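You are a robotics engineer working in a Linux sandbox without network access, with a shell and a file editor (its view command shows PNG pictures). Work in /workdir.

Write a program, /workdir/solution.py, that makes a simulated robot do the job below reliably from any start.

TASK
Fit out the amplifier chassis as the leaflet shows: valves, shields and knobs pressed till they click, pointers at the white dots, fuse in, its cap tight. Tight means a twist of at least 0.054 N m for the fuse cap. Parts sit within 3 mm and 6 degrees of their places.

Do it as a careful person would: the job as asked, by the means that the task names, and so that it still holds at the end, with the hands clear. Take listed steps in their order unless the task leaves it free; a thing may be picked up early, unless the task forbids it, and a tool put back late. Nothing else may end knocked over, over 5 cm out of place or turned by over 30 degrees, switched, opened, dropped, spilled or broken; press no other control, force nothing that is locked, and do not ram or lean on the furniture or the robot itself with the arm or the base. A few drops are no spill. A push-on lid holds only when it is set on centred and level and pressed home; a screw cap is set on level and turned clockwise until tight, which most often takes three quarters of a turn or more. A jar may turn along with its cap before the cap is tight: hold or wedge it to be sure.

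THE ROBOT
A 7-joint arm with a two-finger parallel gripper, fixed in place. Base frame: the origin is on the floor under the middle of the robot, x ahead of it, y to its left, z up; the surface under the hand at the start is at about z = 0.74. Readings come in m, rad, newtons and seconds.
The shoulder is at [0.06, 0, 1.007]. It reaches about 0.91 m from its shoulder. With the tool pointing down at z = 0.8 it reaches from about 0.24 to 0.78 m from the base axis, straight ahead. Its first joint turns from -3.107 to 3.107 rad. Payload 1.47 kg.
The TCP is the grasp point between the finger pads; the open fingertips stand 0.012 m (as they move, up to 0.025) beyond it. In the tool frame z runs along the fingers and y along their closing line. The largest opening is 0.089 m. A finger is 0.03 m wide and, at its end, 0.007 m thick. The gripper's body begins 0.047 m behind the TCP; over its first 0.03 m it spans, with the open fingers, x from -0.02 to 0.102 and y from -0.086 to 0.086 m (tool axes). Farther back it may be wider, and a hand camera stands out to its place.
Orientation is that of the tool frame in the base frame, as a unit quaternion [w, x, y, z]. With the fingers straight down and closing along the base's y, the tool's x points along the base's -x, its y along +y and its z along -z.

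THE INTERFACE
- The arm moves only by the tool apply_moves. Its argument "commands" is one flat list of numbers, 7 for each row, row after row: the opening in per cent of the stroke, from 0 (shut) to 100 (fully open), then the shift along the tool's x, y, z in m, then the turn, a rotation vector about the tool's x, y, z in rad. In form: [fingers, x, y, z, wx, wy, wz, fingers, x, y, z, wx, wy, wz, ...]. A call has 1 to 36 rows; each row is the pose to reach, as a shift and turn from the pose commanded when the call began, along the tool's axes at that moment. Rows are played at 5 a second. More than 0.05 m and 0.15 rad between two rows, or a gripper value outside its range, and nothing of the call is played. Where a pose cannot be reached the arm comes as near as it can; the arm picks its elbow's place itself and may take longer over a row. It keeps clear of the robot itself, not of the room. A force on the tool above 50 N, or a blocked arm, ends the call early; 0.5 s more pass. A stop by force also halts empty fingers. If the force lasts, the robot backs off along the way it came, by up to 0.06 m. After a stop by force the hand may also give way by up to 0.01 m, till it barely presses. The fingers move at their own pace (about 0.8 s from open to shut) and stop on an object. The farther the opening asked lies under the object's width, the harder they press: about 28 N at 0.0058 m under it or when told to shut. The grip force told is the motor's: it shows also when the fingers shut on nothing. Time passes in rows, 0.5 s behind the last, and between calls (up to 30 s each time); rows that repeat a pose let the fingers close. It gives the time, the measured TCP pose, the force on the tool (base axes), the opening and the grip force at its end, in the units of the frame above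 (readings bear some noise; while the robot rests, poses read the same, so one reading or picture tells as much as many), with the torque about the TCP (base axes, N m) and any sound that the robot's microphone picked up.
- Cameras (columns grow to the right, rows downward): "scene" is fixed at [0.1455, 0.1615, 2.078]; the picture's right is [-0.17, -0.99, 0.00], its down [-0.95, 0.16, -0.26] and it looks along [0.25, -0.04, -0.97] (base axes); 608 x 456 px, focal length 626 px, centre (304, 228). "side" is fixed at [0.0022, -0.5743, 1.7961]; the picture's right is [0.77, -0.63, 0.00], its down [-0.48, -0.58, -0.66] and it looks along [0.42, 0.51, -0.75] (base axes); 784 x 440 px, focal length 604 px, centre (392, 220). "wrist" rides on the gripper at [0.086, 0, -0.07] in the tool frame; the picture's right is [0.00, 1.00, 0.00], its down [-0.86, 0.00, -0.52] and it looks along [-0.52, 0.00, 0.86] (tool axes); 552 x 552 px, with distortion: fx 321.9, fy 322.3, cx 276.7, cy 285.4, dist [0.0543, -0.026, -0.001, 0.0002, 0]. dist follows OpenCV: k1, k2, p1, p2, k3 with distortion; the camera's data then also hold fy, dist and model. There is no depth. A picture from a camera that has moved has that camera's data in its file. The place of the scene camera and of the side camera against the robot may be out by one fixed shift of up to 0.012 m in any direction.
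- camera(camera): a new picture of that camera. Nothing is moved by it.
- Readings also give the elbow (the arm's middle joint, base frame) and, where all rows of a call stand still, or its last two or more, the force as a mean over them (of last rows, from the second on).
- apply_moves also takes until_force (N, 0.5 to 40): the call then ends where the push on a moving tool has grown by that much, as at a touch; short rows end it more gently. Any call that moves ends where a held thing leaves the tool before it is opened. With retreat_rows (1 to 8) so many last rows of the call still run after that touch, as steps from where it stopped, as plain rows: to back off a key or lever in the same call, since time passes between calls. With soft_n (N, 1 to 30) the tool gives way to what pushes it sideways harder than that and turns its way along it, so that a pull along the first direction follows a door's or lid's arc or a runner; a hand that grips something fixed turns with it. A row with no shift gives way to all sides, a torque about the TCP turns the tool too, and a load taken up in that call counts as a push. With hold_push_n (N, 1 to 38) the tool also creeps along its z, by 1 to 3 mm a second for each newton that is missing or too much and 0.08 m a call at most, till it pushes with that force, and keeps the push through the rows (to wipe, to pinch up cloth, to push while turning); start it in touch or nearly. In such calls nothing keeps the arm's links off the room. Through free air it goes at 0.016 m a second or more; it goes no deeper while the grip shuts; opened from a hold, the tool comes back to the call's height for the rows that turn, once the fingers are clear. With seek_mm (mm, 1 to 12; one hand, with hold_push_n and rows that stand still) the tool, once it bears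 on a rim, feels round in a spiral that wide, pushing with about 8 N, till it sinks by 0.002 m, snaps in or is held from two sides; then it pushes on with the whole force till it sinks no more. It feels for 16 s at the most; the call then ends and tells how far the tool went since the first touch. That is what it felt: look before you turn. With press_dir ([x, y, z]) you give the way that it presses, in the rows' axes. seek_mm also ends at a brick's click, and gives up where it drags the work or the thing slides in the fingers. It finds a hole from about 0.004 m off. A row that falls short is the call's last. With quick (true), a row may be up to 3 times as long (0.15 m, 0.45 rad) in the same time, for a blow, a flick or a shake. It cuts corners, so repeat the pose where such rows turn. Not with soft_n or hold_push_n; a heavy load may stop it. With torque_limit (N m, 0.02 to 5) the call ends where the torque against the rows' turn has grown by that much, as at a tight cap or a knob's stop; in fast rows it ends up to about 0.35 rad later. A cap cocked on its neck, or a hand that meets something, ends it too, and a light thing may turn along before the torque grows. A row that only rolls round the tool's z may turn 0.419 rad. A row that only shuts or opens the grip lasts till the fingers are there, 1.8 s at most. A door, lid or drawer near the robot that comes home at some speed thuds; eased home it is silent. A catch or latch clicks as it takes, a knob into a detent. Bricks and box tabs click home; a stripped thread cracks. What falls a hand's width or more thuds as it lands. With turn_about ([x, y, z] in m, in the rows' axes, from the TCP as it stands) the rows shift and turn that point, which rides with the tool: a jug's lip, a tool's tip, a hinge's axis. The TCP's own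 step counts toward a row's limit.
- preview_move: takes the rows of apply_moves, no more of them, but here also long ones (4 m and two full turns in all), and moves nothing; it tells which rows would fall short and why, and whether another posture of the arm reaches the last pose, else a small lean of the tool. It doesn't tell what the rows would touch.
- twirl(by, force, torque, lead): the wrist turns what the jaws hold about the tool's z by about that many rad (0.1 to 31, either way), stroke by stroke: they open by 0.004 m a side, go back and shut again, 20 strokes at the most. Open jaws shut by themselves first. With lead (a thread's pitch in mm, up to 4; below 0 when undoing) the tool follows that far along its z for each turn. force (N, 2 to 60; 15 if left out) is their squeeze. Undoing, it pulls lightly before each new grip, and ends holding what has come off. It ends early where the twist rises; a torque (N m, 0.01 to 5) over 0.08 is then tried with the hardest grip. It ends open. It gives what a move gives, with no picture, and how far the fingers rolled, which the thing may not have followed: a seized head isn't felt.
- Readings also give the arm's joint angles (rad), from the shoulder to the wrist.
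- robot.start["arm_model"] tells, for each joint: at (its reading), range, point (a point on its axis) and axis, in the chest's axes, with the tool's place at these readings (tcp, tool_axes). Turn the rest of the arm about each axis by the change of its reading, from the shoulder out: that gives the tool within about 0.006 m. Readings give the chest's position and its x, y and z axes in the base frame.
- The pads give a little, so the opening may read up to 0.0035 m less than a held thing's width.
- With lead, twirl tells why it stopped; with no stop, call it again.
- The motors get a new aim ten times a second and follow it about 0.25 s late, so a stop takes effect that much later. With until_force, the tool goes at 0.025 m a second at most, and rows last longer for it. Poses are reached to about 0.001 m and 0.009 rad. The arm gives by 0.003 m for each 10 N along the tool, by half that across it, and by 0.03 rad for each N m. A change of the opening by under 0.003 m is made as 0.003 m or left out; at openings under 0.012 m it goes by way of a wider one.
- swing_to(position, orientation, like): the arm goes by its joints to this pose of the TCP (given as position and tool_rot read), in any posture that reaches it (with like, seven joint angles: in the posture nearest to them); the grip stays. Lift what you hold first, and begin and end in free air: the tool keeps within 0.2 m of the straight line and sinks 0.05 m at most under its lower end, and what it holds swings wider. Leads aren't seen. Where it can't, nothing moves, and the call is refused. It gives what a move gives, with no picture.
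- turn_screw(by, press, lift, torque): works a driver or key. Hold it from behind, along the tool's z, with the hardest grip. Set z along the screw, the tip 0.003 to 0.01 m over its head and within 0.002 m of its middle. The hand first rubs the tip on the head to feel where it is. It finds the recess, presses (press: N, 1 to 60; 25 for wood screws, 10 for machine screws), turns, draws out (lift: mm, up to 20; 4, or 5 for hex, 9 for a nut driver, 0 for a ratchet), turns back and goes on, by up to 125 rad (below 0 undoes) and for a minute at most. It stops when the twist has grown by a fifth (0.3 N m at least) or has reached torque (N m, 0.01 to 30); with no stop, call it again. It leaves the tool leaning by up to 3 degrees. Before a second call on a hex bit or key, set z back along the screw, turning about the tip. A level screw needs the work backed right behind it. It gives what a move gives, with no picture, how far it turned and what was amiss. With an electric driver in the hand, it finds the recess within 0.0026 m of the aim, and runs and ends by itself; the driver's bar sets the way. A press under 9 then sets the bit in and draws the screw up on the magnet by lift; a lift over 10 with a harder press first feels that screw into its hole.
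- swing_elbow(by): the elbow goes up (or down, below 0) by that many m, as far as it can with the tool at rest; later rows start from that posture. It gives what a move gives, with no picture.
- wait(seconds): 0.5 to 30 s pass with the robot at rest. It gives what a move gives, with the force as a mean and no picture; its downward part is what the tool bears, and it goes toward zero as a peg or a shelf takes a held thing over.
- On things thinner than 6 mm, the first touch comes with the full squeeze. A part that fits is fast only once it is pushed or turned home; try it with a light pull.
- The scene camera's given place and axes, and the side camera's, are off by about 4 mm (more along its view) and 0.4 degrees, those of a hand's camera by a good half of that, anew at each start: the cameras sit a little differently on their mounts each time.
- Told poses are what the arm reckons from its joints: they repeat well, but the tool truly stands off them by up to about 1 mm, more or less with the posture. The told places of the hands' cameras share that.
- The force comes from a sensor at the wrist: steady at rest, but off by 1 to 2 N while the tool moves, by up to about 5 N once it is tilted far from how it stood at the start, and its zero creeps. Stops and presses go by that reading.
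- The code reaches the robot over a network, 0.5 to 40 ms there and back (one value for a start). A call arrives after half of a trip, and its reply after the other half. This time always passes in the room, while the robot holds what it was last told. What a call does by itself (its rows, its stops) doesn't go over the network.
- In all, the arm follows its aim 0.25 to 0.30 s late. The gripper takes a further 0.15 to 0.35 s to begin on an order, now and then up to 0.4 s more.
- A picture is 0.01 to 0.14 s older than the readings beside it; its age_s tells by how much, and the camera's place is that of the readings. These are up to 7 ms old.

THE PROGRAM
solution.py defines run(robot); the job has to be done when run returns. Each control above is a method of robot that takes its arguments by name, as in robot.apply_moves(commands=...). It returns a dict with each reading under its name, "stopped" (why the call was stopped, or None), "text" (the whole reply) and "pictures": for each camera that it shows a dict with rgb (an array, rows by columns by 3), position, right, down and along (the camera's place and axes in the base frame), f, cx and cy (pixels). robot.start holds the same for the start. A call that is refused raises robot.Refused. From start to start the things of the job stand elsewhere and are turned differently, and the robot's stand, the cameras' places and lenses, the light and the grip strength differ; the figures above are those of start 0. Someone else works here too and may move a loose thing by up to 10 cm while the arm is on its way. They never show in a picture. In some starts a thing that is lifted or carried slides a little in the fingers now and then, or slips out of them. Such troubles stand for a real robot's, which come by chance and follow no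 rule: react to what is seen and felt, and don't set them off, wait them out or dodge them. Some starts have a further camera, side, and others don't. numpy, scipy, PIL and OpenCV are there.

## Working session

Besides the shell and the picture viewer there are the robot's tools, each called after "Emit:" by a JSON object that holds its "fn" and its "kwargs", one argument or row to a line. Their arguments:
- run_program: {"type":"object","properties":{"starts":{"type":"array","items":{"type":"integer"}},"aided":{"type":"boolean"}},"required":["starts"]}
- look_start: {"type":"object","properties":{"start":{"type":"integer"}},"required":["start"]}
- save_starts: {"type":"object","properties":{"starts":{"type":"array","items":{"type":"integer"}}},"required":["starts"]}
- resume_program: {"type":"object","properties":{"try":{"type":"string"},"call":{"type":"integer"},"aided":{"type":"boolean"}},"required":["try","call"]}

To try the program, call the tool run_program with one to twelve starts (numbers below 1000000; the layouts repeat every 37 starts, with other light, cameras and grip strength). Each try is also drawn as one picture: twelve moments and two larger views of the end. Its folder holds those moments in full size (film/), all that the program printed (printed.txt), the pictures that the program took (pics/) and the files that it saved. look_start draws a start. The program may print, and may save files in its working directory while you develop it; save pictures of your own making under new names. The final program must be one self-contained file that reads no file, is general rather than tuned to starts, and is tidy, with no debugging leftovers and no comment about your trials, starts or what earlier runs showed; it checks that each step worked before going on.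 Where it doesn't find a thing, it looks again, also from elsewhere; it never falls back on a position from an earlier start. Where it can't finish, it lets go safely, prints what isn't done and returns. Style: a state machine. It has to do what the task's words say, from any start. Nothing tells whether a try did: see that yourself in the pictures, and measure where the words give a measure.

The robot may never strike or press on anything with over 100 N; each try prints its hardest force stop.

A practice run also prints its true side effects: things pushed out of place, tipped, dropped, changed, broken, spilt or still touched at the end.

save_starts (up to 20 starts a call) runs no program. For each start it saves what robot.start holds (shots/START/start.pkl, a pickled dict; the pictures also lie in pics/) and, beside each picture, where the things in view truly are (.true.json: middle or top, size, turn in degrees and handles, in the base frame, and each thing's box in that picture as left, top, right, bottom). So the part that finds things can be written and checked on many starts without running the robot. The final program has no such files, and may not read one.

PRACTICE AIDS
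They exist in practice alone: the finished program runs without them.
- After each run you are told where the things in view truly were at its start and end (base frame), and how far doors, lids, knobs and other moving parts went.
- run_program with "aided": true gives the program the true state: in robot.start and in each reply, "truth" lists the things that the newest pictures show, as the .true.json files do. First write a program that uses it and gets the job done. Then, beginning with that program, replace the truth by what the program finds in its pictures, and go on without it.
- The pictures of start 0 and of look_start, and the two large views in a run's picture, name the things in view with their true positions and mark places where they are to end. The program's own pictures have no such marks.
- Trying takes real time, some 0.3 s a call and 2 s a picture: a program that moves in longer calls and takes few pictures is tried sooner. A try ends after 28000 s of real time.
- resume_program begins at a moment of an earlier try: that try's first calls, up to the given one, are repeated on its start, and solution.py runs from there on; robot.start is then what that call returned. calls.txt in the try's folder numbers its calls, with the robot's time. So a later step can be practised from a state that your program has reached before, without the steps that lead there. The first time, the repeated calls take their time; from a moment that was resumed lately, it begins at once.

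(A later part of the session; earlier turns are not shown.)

```bash
cd /workdir && wc -l src/*.py dev/*.py && cat build.sh
```

```text
   176 src/a_base.py
   263 src/b_shapes.py
   213 src/c_vision.py
   240 src/d_world.py
   145 src/e_arm.py
   115 src/f_plan.py
   225 src/g_grip.py
   180 src/h_eyes.py
   383 src/i_job.py
    22 dev/hook.py
     1 dev/layouts.py
    18 dev/p1.py
    18 dev/p2.py
    36 dev/p3.py
    36 dev/p4.py
    34 dev/p5.py
    40 dev/p6.py
    70 dev/plib.py
    20 dev/q1.py
    62 dev/q2.py
    16 dev/q3.py
  2313 total
#!/bin/bash
# build.sh [extra dev files...]: joins src/*.py (+ extras) into solution.py; tmp/sol.py is always the plain join
cd /workdir; cat src/[a-z]_*.py > tmp/sol.py; cat tmp/sol.py "$@" > solution.py; python -m py_compile solution.py; rm -rf __pycache__
```

```bash
cd /workdir && ./build.sh dev/hook.py dev/q2.py && cat dev/hook.py dev/q2.py dev/q3.py
```

```text
# ---- dev hook
import pickle as _pk, time as _t, traceback as _tb
np.set_printoptions(precision=2,suppress=True,linewidth=200)
_LOG=open('log.txt','w');_N={'pic':0,'call':0,'clock':0}
def log(*a): _LOG.write('[%d c%d p%d] '%(_N['clock'],_N['call'],_N['pic'])+' '.join(map(str,a))+'\n'); _LOG.flush()
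TRUTH=[]
_pic=Observer.picture
def _picture(self,camera='wrist'):
    o=self.robot.camera(camera=camera);_N['call']+=1
    d=dict(o['pictures'][camera],tool=self.arm.tool,width=self.arm.width)
    TRUTH[:]=o.get('truth') or []
    e=dict(d,truth=o.get('truth'),cam=camera,q=self.arm.joints);e['rgb']=cv2.imencode('.jpg',d['rgb'][...,::-1],[cv2.IMWRITE_JPEG_QUALITY,98,cv2.IMWRITE_JPEG_SAMPLING_FACTOR,cv2.IMWRITE_JPEG_SAMPLING_FACTOR_444])[1]
    _N['pic']+=1;_pk.dump(e,open('v%03d.pkl'%_N['pic'],'wb'));return d
Observer.picture=_picture
_read=Arm.read
_MV=open('moves.txt','w')
def _rd(self,reply):
    r=_read(self,reply);_N['clock']=reply['clock'];_N['call']+=hasattr(self,'aim')
    ex=[l for l in reply['text'].split('\n') if l.split(':')[0] not in('clock','position','tool_rot','wrist_force','torque','gripper_width','grip_force','joint angles','elbow','chest position','chest axes','mean force',"joints allow a turn about the tool's z of")]
    _MV.write(f"c{_N['call']} t{reply['clock']:.1f} p{place_of(self.tool)*1000} f{self.force} tq{reply['torque']} w{self.width*1000:.1f} g{self.squeeze} q{self.joints} {[e[:260] if 'as was asked' not in e else 'touch' for e in ex]}\n");_MV.flush()
    return r
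Arm.read=_rd

# ---- dev: job logging
_KN={SMALL_VALVE:'small valve',BLACK_VALVE:'black output valve',BROWN_VALVE:'brown rectifier valve',SHIELD:'valve shield',RED_KNOB:'red knob',CREAM_KNOB:'cream knob',FUSE:'amplifier fuse',CAP:'fuse cap'}
def _vs(kind,frame,ax=np.eye(4)):
    T=[t for t in TRUTH if t['name']==_KN[kind]];m=Part(kind,frame).middle
    if not T: return 'at %s t%.0f'%(m*1000,np.degrees(tilt_of(frame)))
    t=min(T,key=lambda t:norm(m-t['centre']));return 'true-est %s tilt %s/%.0f yaw %s/%.1f'%(((t['centre']-m)@ax[:3,:3]*1000).round(1),t['tilt'],np.degrees(tilt_of(frame)),t['yaw'],np.degrees(np.arctan2(frame[1,0],frame[0,0])))
_print=print
def print(*a):
    log('PRINT',*a)
    if not str(a[0]).startswith('Done'): _print(*[str(x)[:110] for x in a])
def _snap(j,name):
    w=j.world
    _pk.dump(dict(fix={f.name:x for f,x in w.fixtures.items()},table=w.table,bare=w.bare,parts=[(p.kind.name,p.frame,int(p.stage),p is j.part) for p in w.parts],mount=j.eyes.mount,grey=j.eyes.grey,grip=j.grip and (j.grip.frame,j.grip.width),step=12-len(j.steps)),open('w%03d_%s.pkl'%(_N['pic'],name),'wb'))
def _wrap(name):
    f=getattr(Job,name)
    def g(self,*a):
        t=_t.process_time()
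        try: r=f(self,*a)
        finally:
            if name not in('sinks','is_fast','height_of'): _snap(self,name)
        s=''
        if name in('inspect','last_look','align','set_down') and self.part: s=_vs(self.part.kind,self.part.frame)
        if name=='inspect' and r is State.PICK: p=self.plan;s+=' -> %s lean %.0f slant %.0f w %.0f cost %.1f'%(p.goal.stage.name,np.degrees(np.pi-tilt_of(p.pick)),np.degrees(p.grip.slant),p.grip.width*1000,p.cost)
        if name=='carry': s='w %.1f g%.0f '%(self.arm.width*1000,self.arm.squeeze)+_vs(self.kind,self.arm.tool@self.grip.frame,self.arm.tool)+' plan '+_vs(self.kind,self.arm.tool@self.plan.grip.frame,self.arm.tool)[8:32]
        if name=='touch_top': s='h %.1f'%self.height_of(self.part.frame)
        if name in('sinks','is_fast','height_of'):
            if name!='height_of' or _tb.extract_stack(limit=2)[0].name=='insert': log('  '+name,r if name=='is_fast' else '%.1f'%r if name=='height_of' else '%.1f%s'%((self.arm.tool@self.grip.frame-self.world.seat(self.seat))[2,3]*1000,'S' if 'snap' in self.arm.sounds else ''))
            return r
        if name=='check_chassis':
            F=self.world.fixtures[CHASSIS];s='%s %.2f m%.2f'%(place_of(F)*1000,np.degrees(np.arctan2(F[1,0],F[0,0])),match(CHASSIS,F[None],list(a))[0][0])
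        if name=='survey': s='table %.1f '%(self.world.table*1000)+' '.join('%s%.0f'%(p.kind.name[:3],p.merit*100) for p in self.world.parts)
        if name=='choose' and self.steps: s='======== %s %s'%(self.kind.name,self.seat)
        log(name,s,'(%.0fs)'%(_t.process_time()-t));return r
    setattr(Job,name,g)
for _n in [s.name.lower() for s in State if s is not State.DONE]+['last_look','carry','check_chassis','touch_top','sinks','is_fast','height_of']: _wrap(_n)
_se=settle
def settle(kind,frame,views):
    r=_se(kind,frame,views)
    if _tb.extract_stack(limit=2)[0].name in('last_look','align'): log('  settle n%d %.2f moved %s'%(len(views),r.merit,(r.middle-Part(kind,frame).middle)*1000))
    return r
def run(robot):
    j=Job(robot)
    try:
        j.run()
        j.eyes.look_at(transform(j.world.fixtures[CHASSIS],vec(0,-.02,.13)),rotate(j.world.fixtures[CHASSIS],vec(0,-.4,1)))
    except Exception: log(_tb.format_exc());_print('CRASH')
    import resource;log('END steps left',len(j.steps),'MB',resource.getrusage(0).ru_maxrss//1000);_print('steps left',len(j.steps),'t',_N['clock'])
_cf=World.check_furniture
def _chk(self,views):
    s=''
    for fixture in (CHASSIS, VALVE_BLOCK, FITTINGS_BLOCK):
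        f,n=sum(np.ravel(v.edge_match(*fixture.marks(self.fixtures[fixture][None],v.eye,96)[:2],.7*MM)) for v in views)+np.zeros(2)
        if n>.1: s+=' %s %.2f/%.2f'%(fixture.name[:3],f/n,n)
    log('  furn',s);return _cf(self,views)
World.check_furniture=_chk
_ins=Observer.inspect
def _insp(self,part):
    r=_ins(self,part)
    if r: log('  seen n%d %.2f mouth %.2f'%(len(r),likeness(part.kind,part.frame[None],r)[0],mouth_match(part.kind,part.frame,r)))
    return r
Observer.inspect=_insp

# ---- dev: forced drops
_DROP={BROWN_VALVE:1,RED_KNOB:1,FUSE:1,CAP:1}
_rng=np.random.default_rng()
_carry=Job.carry
def _carry2(self,frame):
    if _DROP.get(self.kind) and self.plan.goal.stage is Stage.SET_IN:
        _DROP[self.kind]-=1;arm=self.arm
        pts=np.concatenate([hand_points(arm.width),transform(self.grip.frame,part_points(self.kind))])
        up=self.planner.above(arm.aim,pts);arm.line(up,.03)
        path=self.planner.route(up,arm.joints[6],self.planner.above(frame@inverse(self.grip.frame),pts),pts)
        arm.play(path[:_rng.integers(1,len(path)+1)])
        o=arm.opening;arm.jaws(arm.width+.02);arm.jaws(o)
        raise Trouble('FORCED DROP '+self.kind.name)
    return _carry(self,frame)
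Job.carry=_carry2
```

Emit:
{"fn": "run_program", "kwargs": {
  "starts": [11,17,22,23,28,29,30],
  "aided": true
}}

```text
start 11: the program ran to its end; ended at 1158 s after 626 calls; force stops 0; side effects: none; picture: runs/018_start11/film.png
truly, at the start (base frame, m): amplifier chassis middle [0.485, 0.0, 0.796], turned -90.0 degrees; amplifier fuse middle [0.41, -0.263, 0.761], turned -82.0 degrees; small valve middle [0.576, 0.194, 0.751], turned -15.0 degrees; small valve middle [0.492, 0.316, 0.784], turned -90.0 degrees; small valve middle [0.428, 0.246, 0.784], turned -90.0 degrees; valve shield middle [0.523, -0.215, 0.77], turned 98.0 degrees; valve shield middle [0.545, -0.315, 0.787], turned -82.0 degrees; black output valve middle [0.557, 0.316, 0.795], turned -90.0 degrees; black output valve middle [0.427, 0.316, 0.795], turned -90.0 degrees; brown rectifier valve middle [0.493, 0.246, 0.792], turned -90.0 degrees; red knob middle [0.481, -0.324, 0.766], turned -32.0 degrees; cream knob middle [0.471, -0.255, 0.766], turned -152.0 degrees; fuse cap middle [0.42, -0.333, 0.767], turned -82.0 degrees; valve block middle [0.493, 0.281, 0.751], turned -90.0 degrees
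truly, at the end (base frame, m): amplifier chassis middle [0.485, 0.0, 0.796], turned -90.0 degrees; amplifier fuse middle [0.421, -0.126, 0.801], turned -79.0 degrees; small valve middle [0.478, -0.001, 0.826], turned 125.0 degrees; small valve middle [0.48, 0.061, 0.826], turned 50.0 degrees; small valve middle [0.479, 0.122, 0.825], turned 60.0 degrees; valve shield middle [0.479, 0.061, 0.827], turned 45.0 degrees; valve shield middle [0.479, 0.122, 0.827], turned 59.0 degrees; black output valve middle [0.482, -0.126, 0.842], turned 90.0 degrees; black output valve middle [0.483, -0.063, 0.842], turned 85.0 degrees; brown rectifier valve middle [0.545, 0.0, 0.839], turned 90.0 degrees; red knob middle [0.421, 0.122, 0.807], turned -91.0 degrees; cream knob middle [0.421, 0.061, 0.807], turned -91.0 degrees; fuse cap middle [0.421, -0.126, 0.809], turned 100.0 degrees; fittings block middle [0.476, -0.289, 0.748], turned -82.0 degrees; amplifier leaflet middle [0.75, -0.083, 0.873], turned -91.0 degrees; valve block middle [0.493, 0.281, 0.751], turned -90.0 degrees
pick: the fingers met something on their way to the small valve
set_down: stopped in row 5: the held thing left the tool; the commanded pose is now the measured one
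steps left 0 t 1157.9

start 17: the program ran to its end; ended at 1147 s after 617 calls; force stops 0; side effects: none; picture: runs/018_start17/film.png
truly, at the start (base frame, m): amplifier chassis middle [0.485, 0.0, 0.796], turned -90.0 degrees; amplifier fuse middle [0.424, -0.27, 0.761], turned -81.0 degrees; small valve middle [0.592, 0.216, 0.751], turned -16.0 degrees; small valve middle [0.467, 0.323, 0.784], turned -91.0 degrees; small valve middle [0.391, 0.202, 0.751], turned 159.0 degrees; valve shield middle [0.525, -0.202, 0.764], turned 99.0 degrees; valve shield middle [0.56, -0.319, 0.787], turned -81.0 degrees; black output valve middle [0.648, 0.282, 0.755], turned -96.0 degrees; black output valve middle [0.402, 0.324, 0.795], turned -91.0 degrees; brown rectifier valve middle [0.466, 0.253, 0.792], turned -91.0 degrees; red knob middle [0.496, -0.329, 0.766], turned -31.0 degrees; cream knob middle [0.485, -0.26, 0.766], turned -151.0 degrees; fuse cap middle [0.382, -0.346, 0.751], turned -159.0 degrees; fittings block middle [0.491, -0.295, 0.748], turned -81.0 degrees
truly, at the end (base frame, m): amplifier chassis middle [0.485, 0.0, 0.796], turned -90.0 degrees; small valve middle [0.479, 0.0, 0.825], turned -42.0 degrees; small valve middle [0.479, 0.122, 0.825], turned -130.0 degrees; small valve middle [0.479, 0.061, 0.825], turned -116.0 degrees; valve shield middle [0.479, 0.061, 0.827], turned 94.0 degrees; valve shield middle [0.479, 0.122, 0.827], turned 50.0 degrees; black output valve middle [0.483, -0.126, 0.842], turned -5.0 degrees; black output valve middle [0.483, -0.063, 0.842], turned -90.0 degrees; brown rectifier valve middle [0.545, 0.0, 0.839], turned -90.0 degrees; red knob middle [0.421, 0.122, 0.807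], turned -90.0 degrees; cream knob middle [0.421, 0.061, 0.807], turned -92.0 degrees; fuse cap middle [0.421, -0.126, 0.81], turned 163.0 degrees; fittings block middle [0.491, -0.295, 0.748], turned -81.0 degrees; amplifier leaflet middle [0.768, -0.056, 0.873], turned -74.0 degrees; valve block middle [0.467, 0.288, 0.751], turned -91.0 degrees
steps left 0 t 1146.8

start 22: the program ran to its end; ended at 1073 s after 582 calls; force stops 0; side effects: none; picture: runs/018_start22/film.png
truly, at the start (base frame, m): amplifier chassis middle [0.411, 0.433, 0.796], turned -138.0 degrees; amplifier fuse middle [0.527, 0.273, 0.761], turned -46.0 degrees; small valve middle [0.293, 0.691, 0.784], turned -47.0 degrees; small valve middle [0.198, 0.698, 0.784], turned -47.0 degrees; small valve middle [0.209, 0.539, 0.751], turned 2.0 degrees; valve shield middle [0.577, 0.426, 0.754], turned 125.0 degrees; valve shield middle [0.667, 0.31, 0.787], turned -46.0 degrees; black output valve middle [0.245, 0.743, 0.795], turned -47.0 degrees; black output valve middle [0.076, 0.66, 0.755], turned 147.0 degrees; brown rectifier valve middle [0.245, 0.647, 0.792], turned -47.0 degrees; red knob middle [0.62, 0.265, 0.766], turned 4.0 degrees; cream knob middle [0.572, 0.315, 0.766], turned -116.0 degrees; fuse cap middle [0.533, 0.192, 0.751], turned 159.0 degrees; fittings block middle [0.596, 0.29, 0.748], turned -46.0 degrees
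truly, at the end (base frame, m): amplifier chassis middle [0.411, 0.433, 0.796], turned -138.0 degrees; amplifier fuse middle [0.275, 0.396, 0.801], turned -77.0 degrees; small valve middle [0.452, 0.479, 0.826], turned -58.0 degrees; small valve middle [0.497, 0.52, 0.825], turned -98.0 degrees; small valve middle [0.407, 0.438, 0.825], turned 113.0 degrees; valve shield middle [0.452, 0.479, 0.827], turned 142.0 degrees; valve shield middle [0.497, 0.52, 0.827], turned -149.0 degrees; black output valve middle [0.363, 0.392, 0.842], turned 149.0 degrees; black output valve middle [0.317, 0.35, 0.842], turned 137.0 degrees; brown rectifier valve middle [0.452, 0.389, 0.839], turned -137.0 degrees; red knob middle [0.458, 0.563, 0.807], turned -137.0 degrees; cream knob middle [0.413, 0.522, 0.807], turned -137.0 degrees; fuse cap middle [0.275, 0.395, 0.81], turned 118.0 degrees; fittings block middle [0.596, 0.29, 0.748], turned -46.0 degrees; valve block middle [0.222, 0.673, 0.751], turned -47.0 degrees; amplifier leaflet middle [0.504, 0.768, 0.873], turned -49.0 degrees
steps left 0 t 1073.0

start 23: the program ran to its end; ended at 1146 s after 613 calls; force stops 1, the hardest at 50 N; side effects: none; picture: runs/018_start23/film.png
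truly, at the start (base frame, m): amplifier chassis middle [0.368, 0.422, 0.796], turned -145.0 degrees; amplifier fuse middle [0.484, 0.219, 0.761], turned -44.0 degrees; small valve middle [0.244, 0.657, 0.784], turned -43.0 degrees; small valve middle [0.149, 0.656, 0.784], turned -43.0 degrees; small valve middle [0.156, 0.561, 0.784], turned -43.0 degrees; valve shield middle [0.528, 0.364, 0.754], turned 141.0 degrees; valve shield middle [0.622, 0.262, 0.787], turned -44.0 degrees; black output valve middle [0.193, 0.704, 0.795], turned -43.0 degrees; black output valve middle [0.079, 0.548, 0.756], turned -1.0 degrees; brown rectifier valve middle [0.2, 0.609, 0.792], turned -43.0 degrees; red knob middle [0.577, 0.215, 0.766], turned 6.0 degrees; cream knob middle [0.524, 0.305, 0.766], turned -103.0 degrees; fuse cap middle [0.534, 0.17, 0.767], turned -44.0 degrees; valve block middle [0.174, 0.633, 0.751], turned -43.0 degrees
truly, at the end (base frame, m): amplifier chassis middle [0.368, 0.422, 0.796], turned -145.0 degrees; amplifier fuse middle [0.228, 0.402, 0.801], turned -48.0 degrees; small valve middle [0.365, 0.426, 0.825], turned 174.0 degrees; small valve middle [0.414, 0.461, 0.826], turned 165.0 degrees; small valve middle [0.465, 0.496, 0.825], turned -176.0 degrees; valve shield middle [0.415, 0.461, 0.827], turned 19.0 degrees; valve shield middle [0.465, 0.496, 0.827], turned -149.0 degrees; black output valve middle [0.315, 0.387, 0.842], turned 149.0 degrees; black output valve middle [0.263, 0.351, 0.842], turned 111.0 degrees; brown rectifier valve middle [0.402, 0.372, 0.839], turned -145.0 degrees; red knob middle [0.432, 0.544, 0.807], turned -146.0 degrees; cream knob middle [0.382, 0.509, 0.807], turned -146.0 degrees; fuse cap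 middle [0.228, 0.402, 0.81], turned -166.0 degrees; valve block middle [0.174, 0.633, 0.751], turned -43.0 degrees; fittings block middle [0.552, 0.239, 0.748], turned -44.0 degrees; amplifier leaflet middle [0.571, 0.687, 0.873], turned -35.0 degrees
pick: the shield is not where it was seen
steps left 0 t 1145.5

start 28: the program ran to its end; ended at 1240 s after 668 calls; force stops 1, the hardest at 50 N; side effects: none; picture: runs/018_start28/film.png
truly, at the start (base frame, m): amplifier chassis middle [0.289, 0.485, 0.796], turned -37.0 degrees; amplifier fuse middle [0.401, 0.267, 0.761], turned -48.0 degrees; small valve middle [0.172, 0.728, 0.751], turned 119.0 degrees; small valve middle [0.039, 0.689, 0.784], turned -45.0 degrees; small valve middle [0.082, 0.555, 0.75], turned -60.0 degrees; valve shield middle [0.495, 0.353, 0.787], turned -48.0 degrees; valve shield middle [0.542, 0.301, 0.787], turned -48.0 degrees; black output valve middle [0.085, 0.735, 0.795], turned -45.0 degrees; black output valve middle [-0.007, 0.643, 0.795], turned -45.0 degrees; brown rectifier valve middle [0.088, 0.64, 0.792], turned -45.0 degrees; red knob middle [0.494, 0.257, 0.766], turned 2.0 degrees; cream knob middle [0.447, 0.309, 0.766], turned -118.0 degrees; fuse cap middle [0.487, 0.126, 0.751], turned 179.0 degrees; fittings block middle [0.471, 0.283, 0.748], turned -48.0 degrees; amplifier leaflet middle [0.503, 0.639, 0.873], turned -45.0 degrees
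truly, at the end (base frame, m): amplifier chassis middle [0.289, 0.485, 0.796], turned -38.0 degrees; small valve middle [0.286, 0.48, 0.825], turned 8.0 degrees; small valve middle [0.189, 0.554, 0.825], turned -78.0 degrees; small valve middle [0.238, 0.517, 0.826], turned 8.0 degrees; valve shield middle [0.189, 0.554, 0.827], turned 94.0 degrees; valve shield middle [0.237, 0.517, 0.827], turned 125.0 degrees; black output valve middle [0.388, 0.406, 0.842], turned -122.0 degrees; black output valve middle [0.338, 0.445, 0.842], turned -37.0 degrees; brown rectifier valve middle [0.326, 0.532, 0.839], turned -37.0 degrees; red knob middle [0.154, 0.508, 0.807], turned -38.0 degrees; cream knob middle [0.202, 0.471, 0.807], turned -40.0 degrees; fuse cap middle [0.35, 0.357, 0.81], turned -34.0 degrees; fittings block middle [0.471, 0.283, 0.748], turned -48.0 degrees; amplifier leaflet middle [0.503, 0.639, 0.873], turned -45.0 degrees; valve block middle [0.064, 0.665, 0.751], turned -45.0 degrees
pick: the small valve is not where it was seen
The small valve is not where it was; looking for it.
The small valve has slid in the fingers.
pick: stopped in row 1: the arm was blocked (hand on something outside); the commanded pose is now the measure
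steps left 0 t 1239.9

start 29: the program ran to its end; ended at 1218 s after 645 calls; force stops 1, the hardest at 50 N; side effects: none; picture: runs/018_start29/film.png
truly, at the start (base frame, m): amplifier chassis middle [0.287, 0.443, 0.796], turned 48.0 degrees; amplifier fuse middle [0.444, 0.205, 0.761], turned -47.0 degrees; small valve middle [0.219, 0.71, 0.75], turned 10.0 degrees; small valve middle [0.074, 0.654, 0.784], turned -45.0 degrees; small valve middle [0.14, 0.546, 0.751], turned -155.0 degrees; valve shield middle [0.528, 0.327, 0.77], turned 133.0 degrees; valve shield middle [0.585, 0.24, 0.787], turned -47.0 degrees; black output valve middle [0.12, 0.7, 0.795], turned -45.0 degrees; black output valve middle [0.028, 0.608, 0.795], turned -45.0 degrees; brown rectifier valve middle [0.124, 0.605, 0.792], turned -45.0 degrees; red knob middle [0.537, 0.196, 0.766], turned 3.0 degrees; cream knob middle [0.489, 0.248, 0.766], turned -117.0 degrees; fuse cap middle [0.47, 0.133, 0.767], turned 6.0 degrees; valve block middle [0.099, 0.629, 0.751], turned -45.0 degrees; fittings block middle [0.513, 0.222, 0.748], turned -47.0 degrees
truly, at the end (base frame, m): amplifier chassis middle [0.287, 0.443, 0.796], turned 48.0 degrees; small valve middle [0.291, 0.439, 0.825], turned 113.0 degrees; small valve middle [0.21, 0.347, 0.825], turned 69.0 degrees; small valve middle [0.251, 0.393, 0.825], turned -37.0 degrees; valve shield middle [0.251, 0.393, 0.827], turned -11.0 degrees; valve shield middle [0.21, 0.347, 0.827], turned 32.0 degrees; black output valve middle [0.372, 0.536, 0.842], turned 68.0 degrees; black output valve middle [0.33, 0.489, 0.842], turned 118.0 degrees; brown rectifier valve middle [0.242, 0.482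, 0.839], turned 118.0 degrees; red knob middle [0.254, 0.309, 0.807], turned 48.0 degrees; cream knob middle [0.294, 0.355, 0.807], turned 48.0 degrees; fuse cap middle [0.418, 0.495, 0.81], turned 98.0 degrees; valve block middle [0.099, 0.629, 0.751], turned -45.0 degrees; fittings block middle [0.513, 0.222, 0.748], turned -47.0 degrees; amplifier leaflet middle [0.51, 0.664, 0.873], turned -50.0 degrees
steps left 0 t 1218.3

start 30: the program ran to its end; ended at 1174 s after 624 calls; force stops 0; side effects: none; picture: runs/018_start30/film.png
truly, at the start (base frame, m): amplifier chassis middle [0.226, 0.496, 0.796], turned 43.0 degrees; amplifier fuse middle [0.402, 0.267, 0.761], turned -45.0 degrees; small valve middle [0.218, 0.739, 0.751], turned -141.0 degrees; small valve middle [0.05, 0.679, 0.784], turned -44.0 degrees; small valve middle [0.055, 0.584, 0.784], turned -44.0 degrees; valve shield middle [0.466, 0.51, 0.754], turned 89.0 degrees; valve shield middle [0.542, 0.307, 0.787], turned -45.0 degrees; black output valve middle [0.096, 0.726, 0.795], turned -44.0 degrees; black output valve middle [-0.028, 0.524, 0.756], turned -62.0 degrees; brown rectifier valve middle [0.1, 0.63, 0.792], turned -44.0 degrees; red knob middle [0.496, 0.261, 0.766], turned 5.0 degrees; cream knob middle [0.439, 0.372, 0.75], turned 11.0 degrees; fuse cap middle [0.431, 0.188, 0.767], turned -60.0 degrees; valve block middle [0.075, 0.655, 0.751], turned -44.0 degrees
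truly, at the end (base frame, m): amplifier chassis middle [0.226, 0.496, 0.796], turned 43.0 degrees; small valve middle [0.23, 0.492, 0.825], turned 37.0 degrees; small valve middle [0.185, 0.45, 0.825], turned -98.0 degrees; small valve middle [0.14, 0.408, 0.825], turned -77.0 degrees; valve shield middle [0.185, 0.45, 0.827], turned -47.0 degrees; valve shield middle [0.14, 0.409, 0.827], turned -3.0 degrees; black output valve middle [0.273, 0.537, 0.842], turned -67.0 degrees; black output valve middle [0.32, 0.579, 0.842], turned -64.0 degrees; brown rectifier valve middle [0.185, 0.54, 0.839], turned -47.0 degrees; red knob middle [0.179, 0.366, 0.807], turned 42.0 degrees; cream knob middle [0.224, 0.408, 0.807], turned 40.0 degrees; fuse cap middle [0.361, 0.535, 0.81], turned -15.0 degrees; valve block middle [0.075, 0.655, 0.751], turned -44.0 degrees; fittings block middle [0.471, 0.285, 0.748], turned -45.0 degrees; amplifier leaflet middle [0.543, 0.619, 0.873], turned -53.0 degrees
steps left 0 t 1174.0
```

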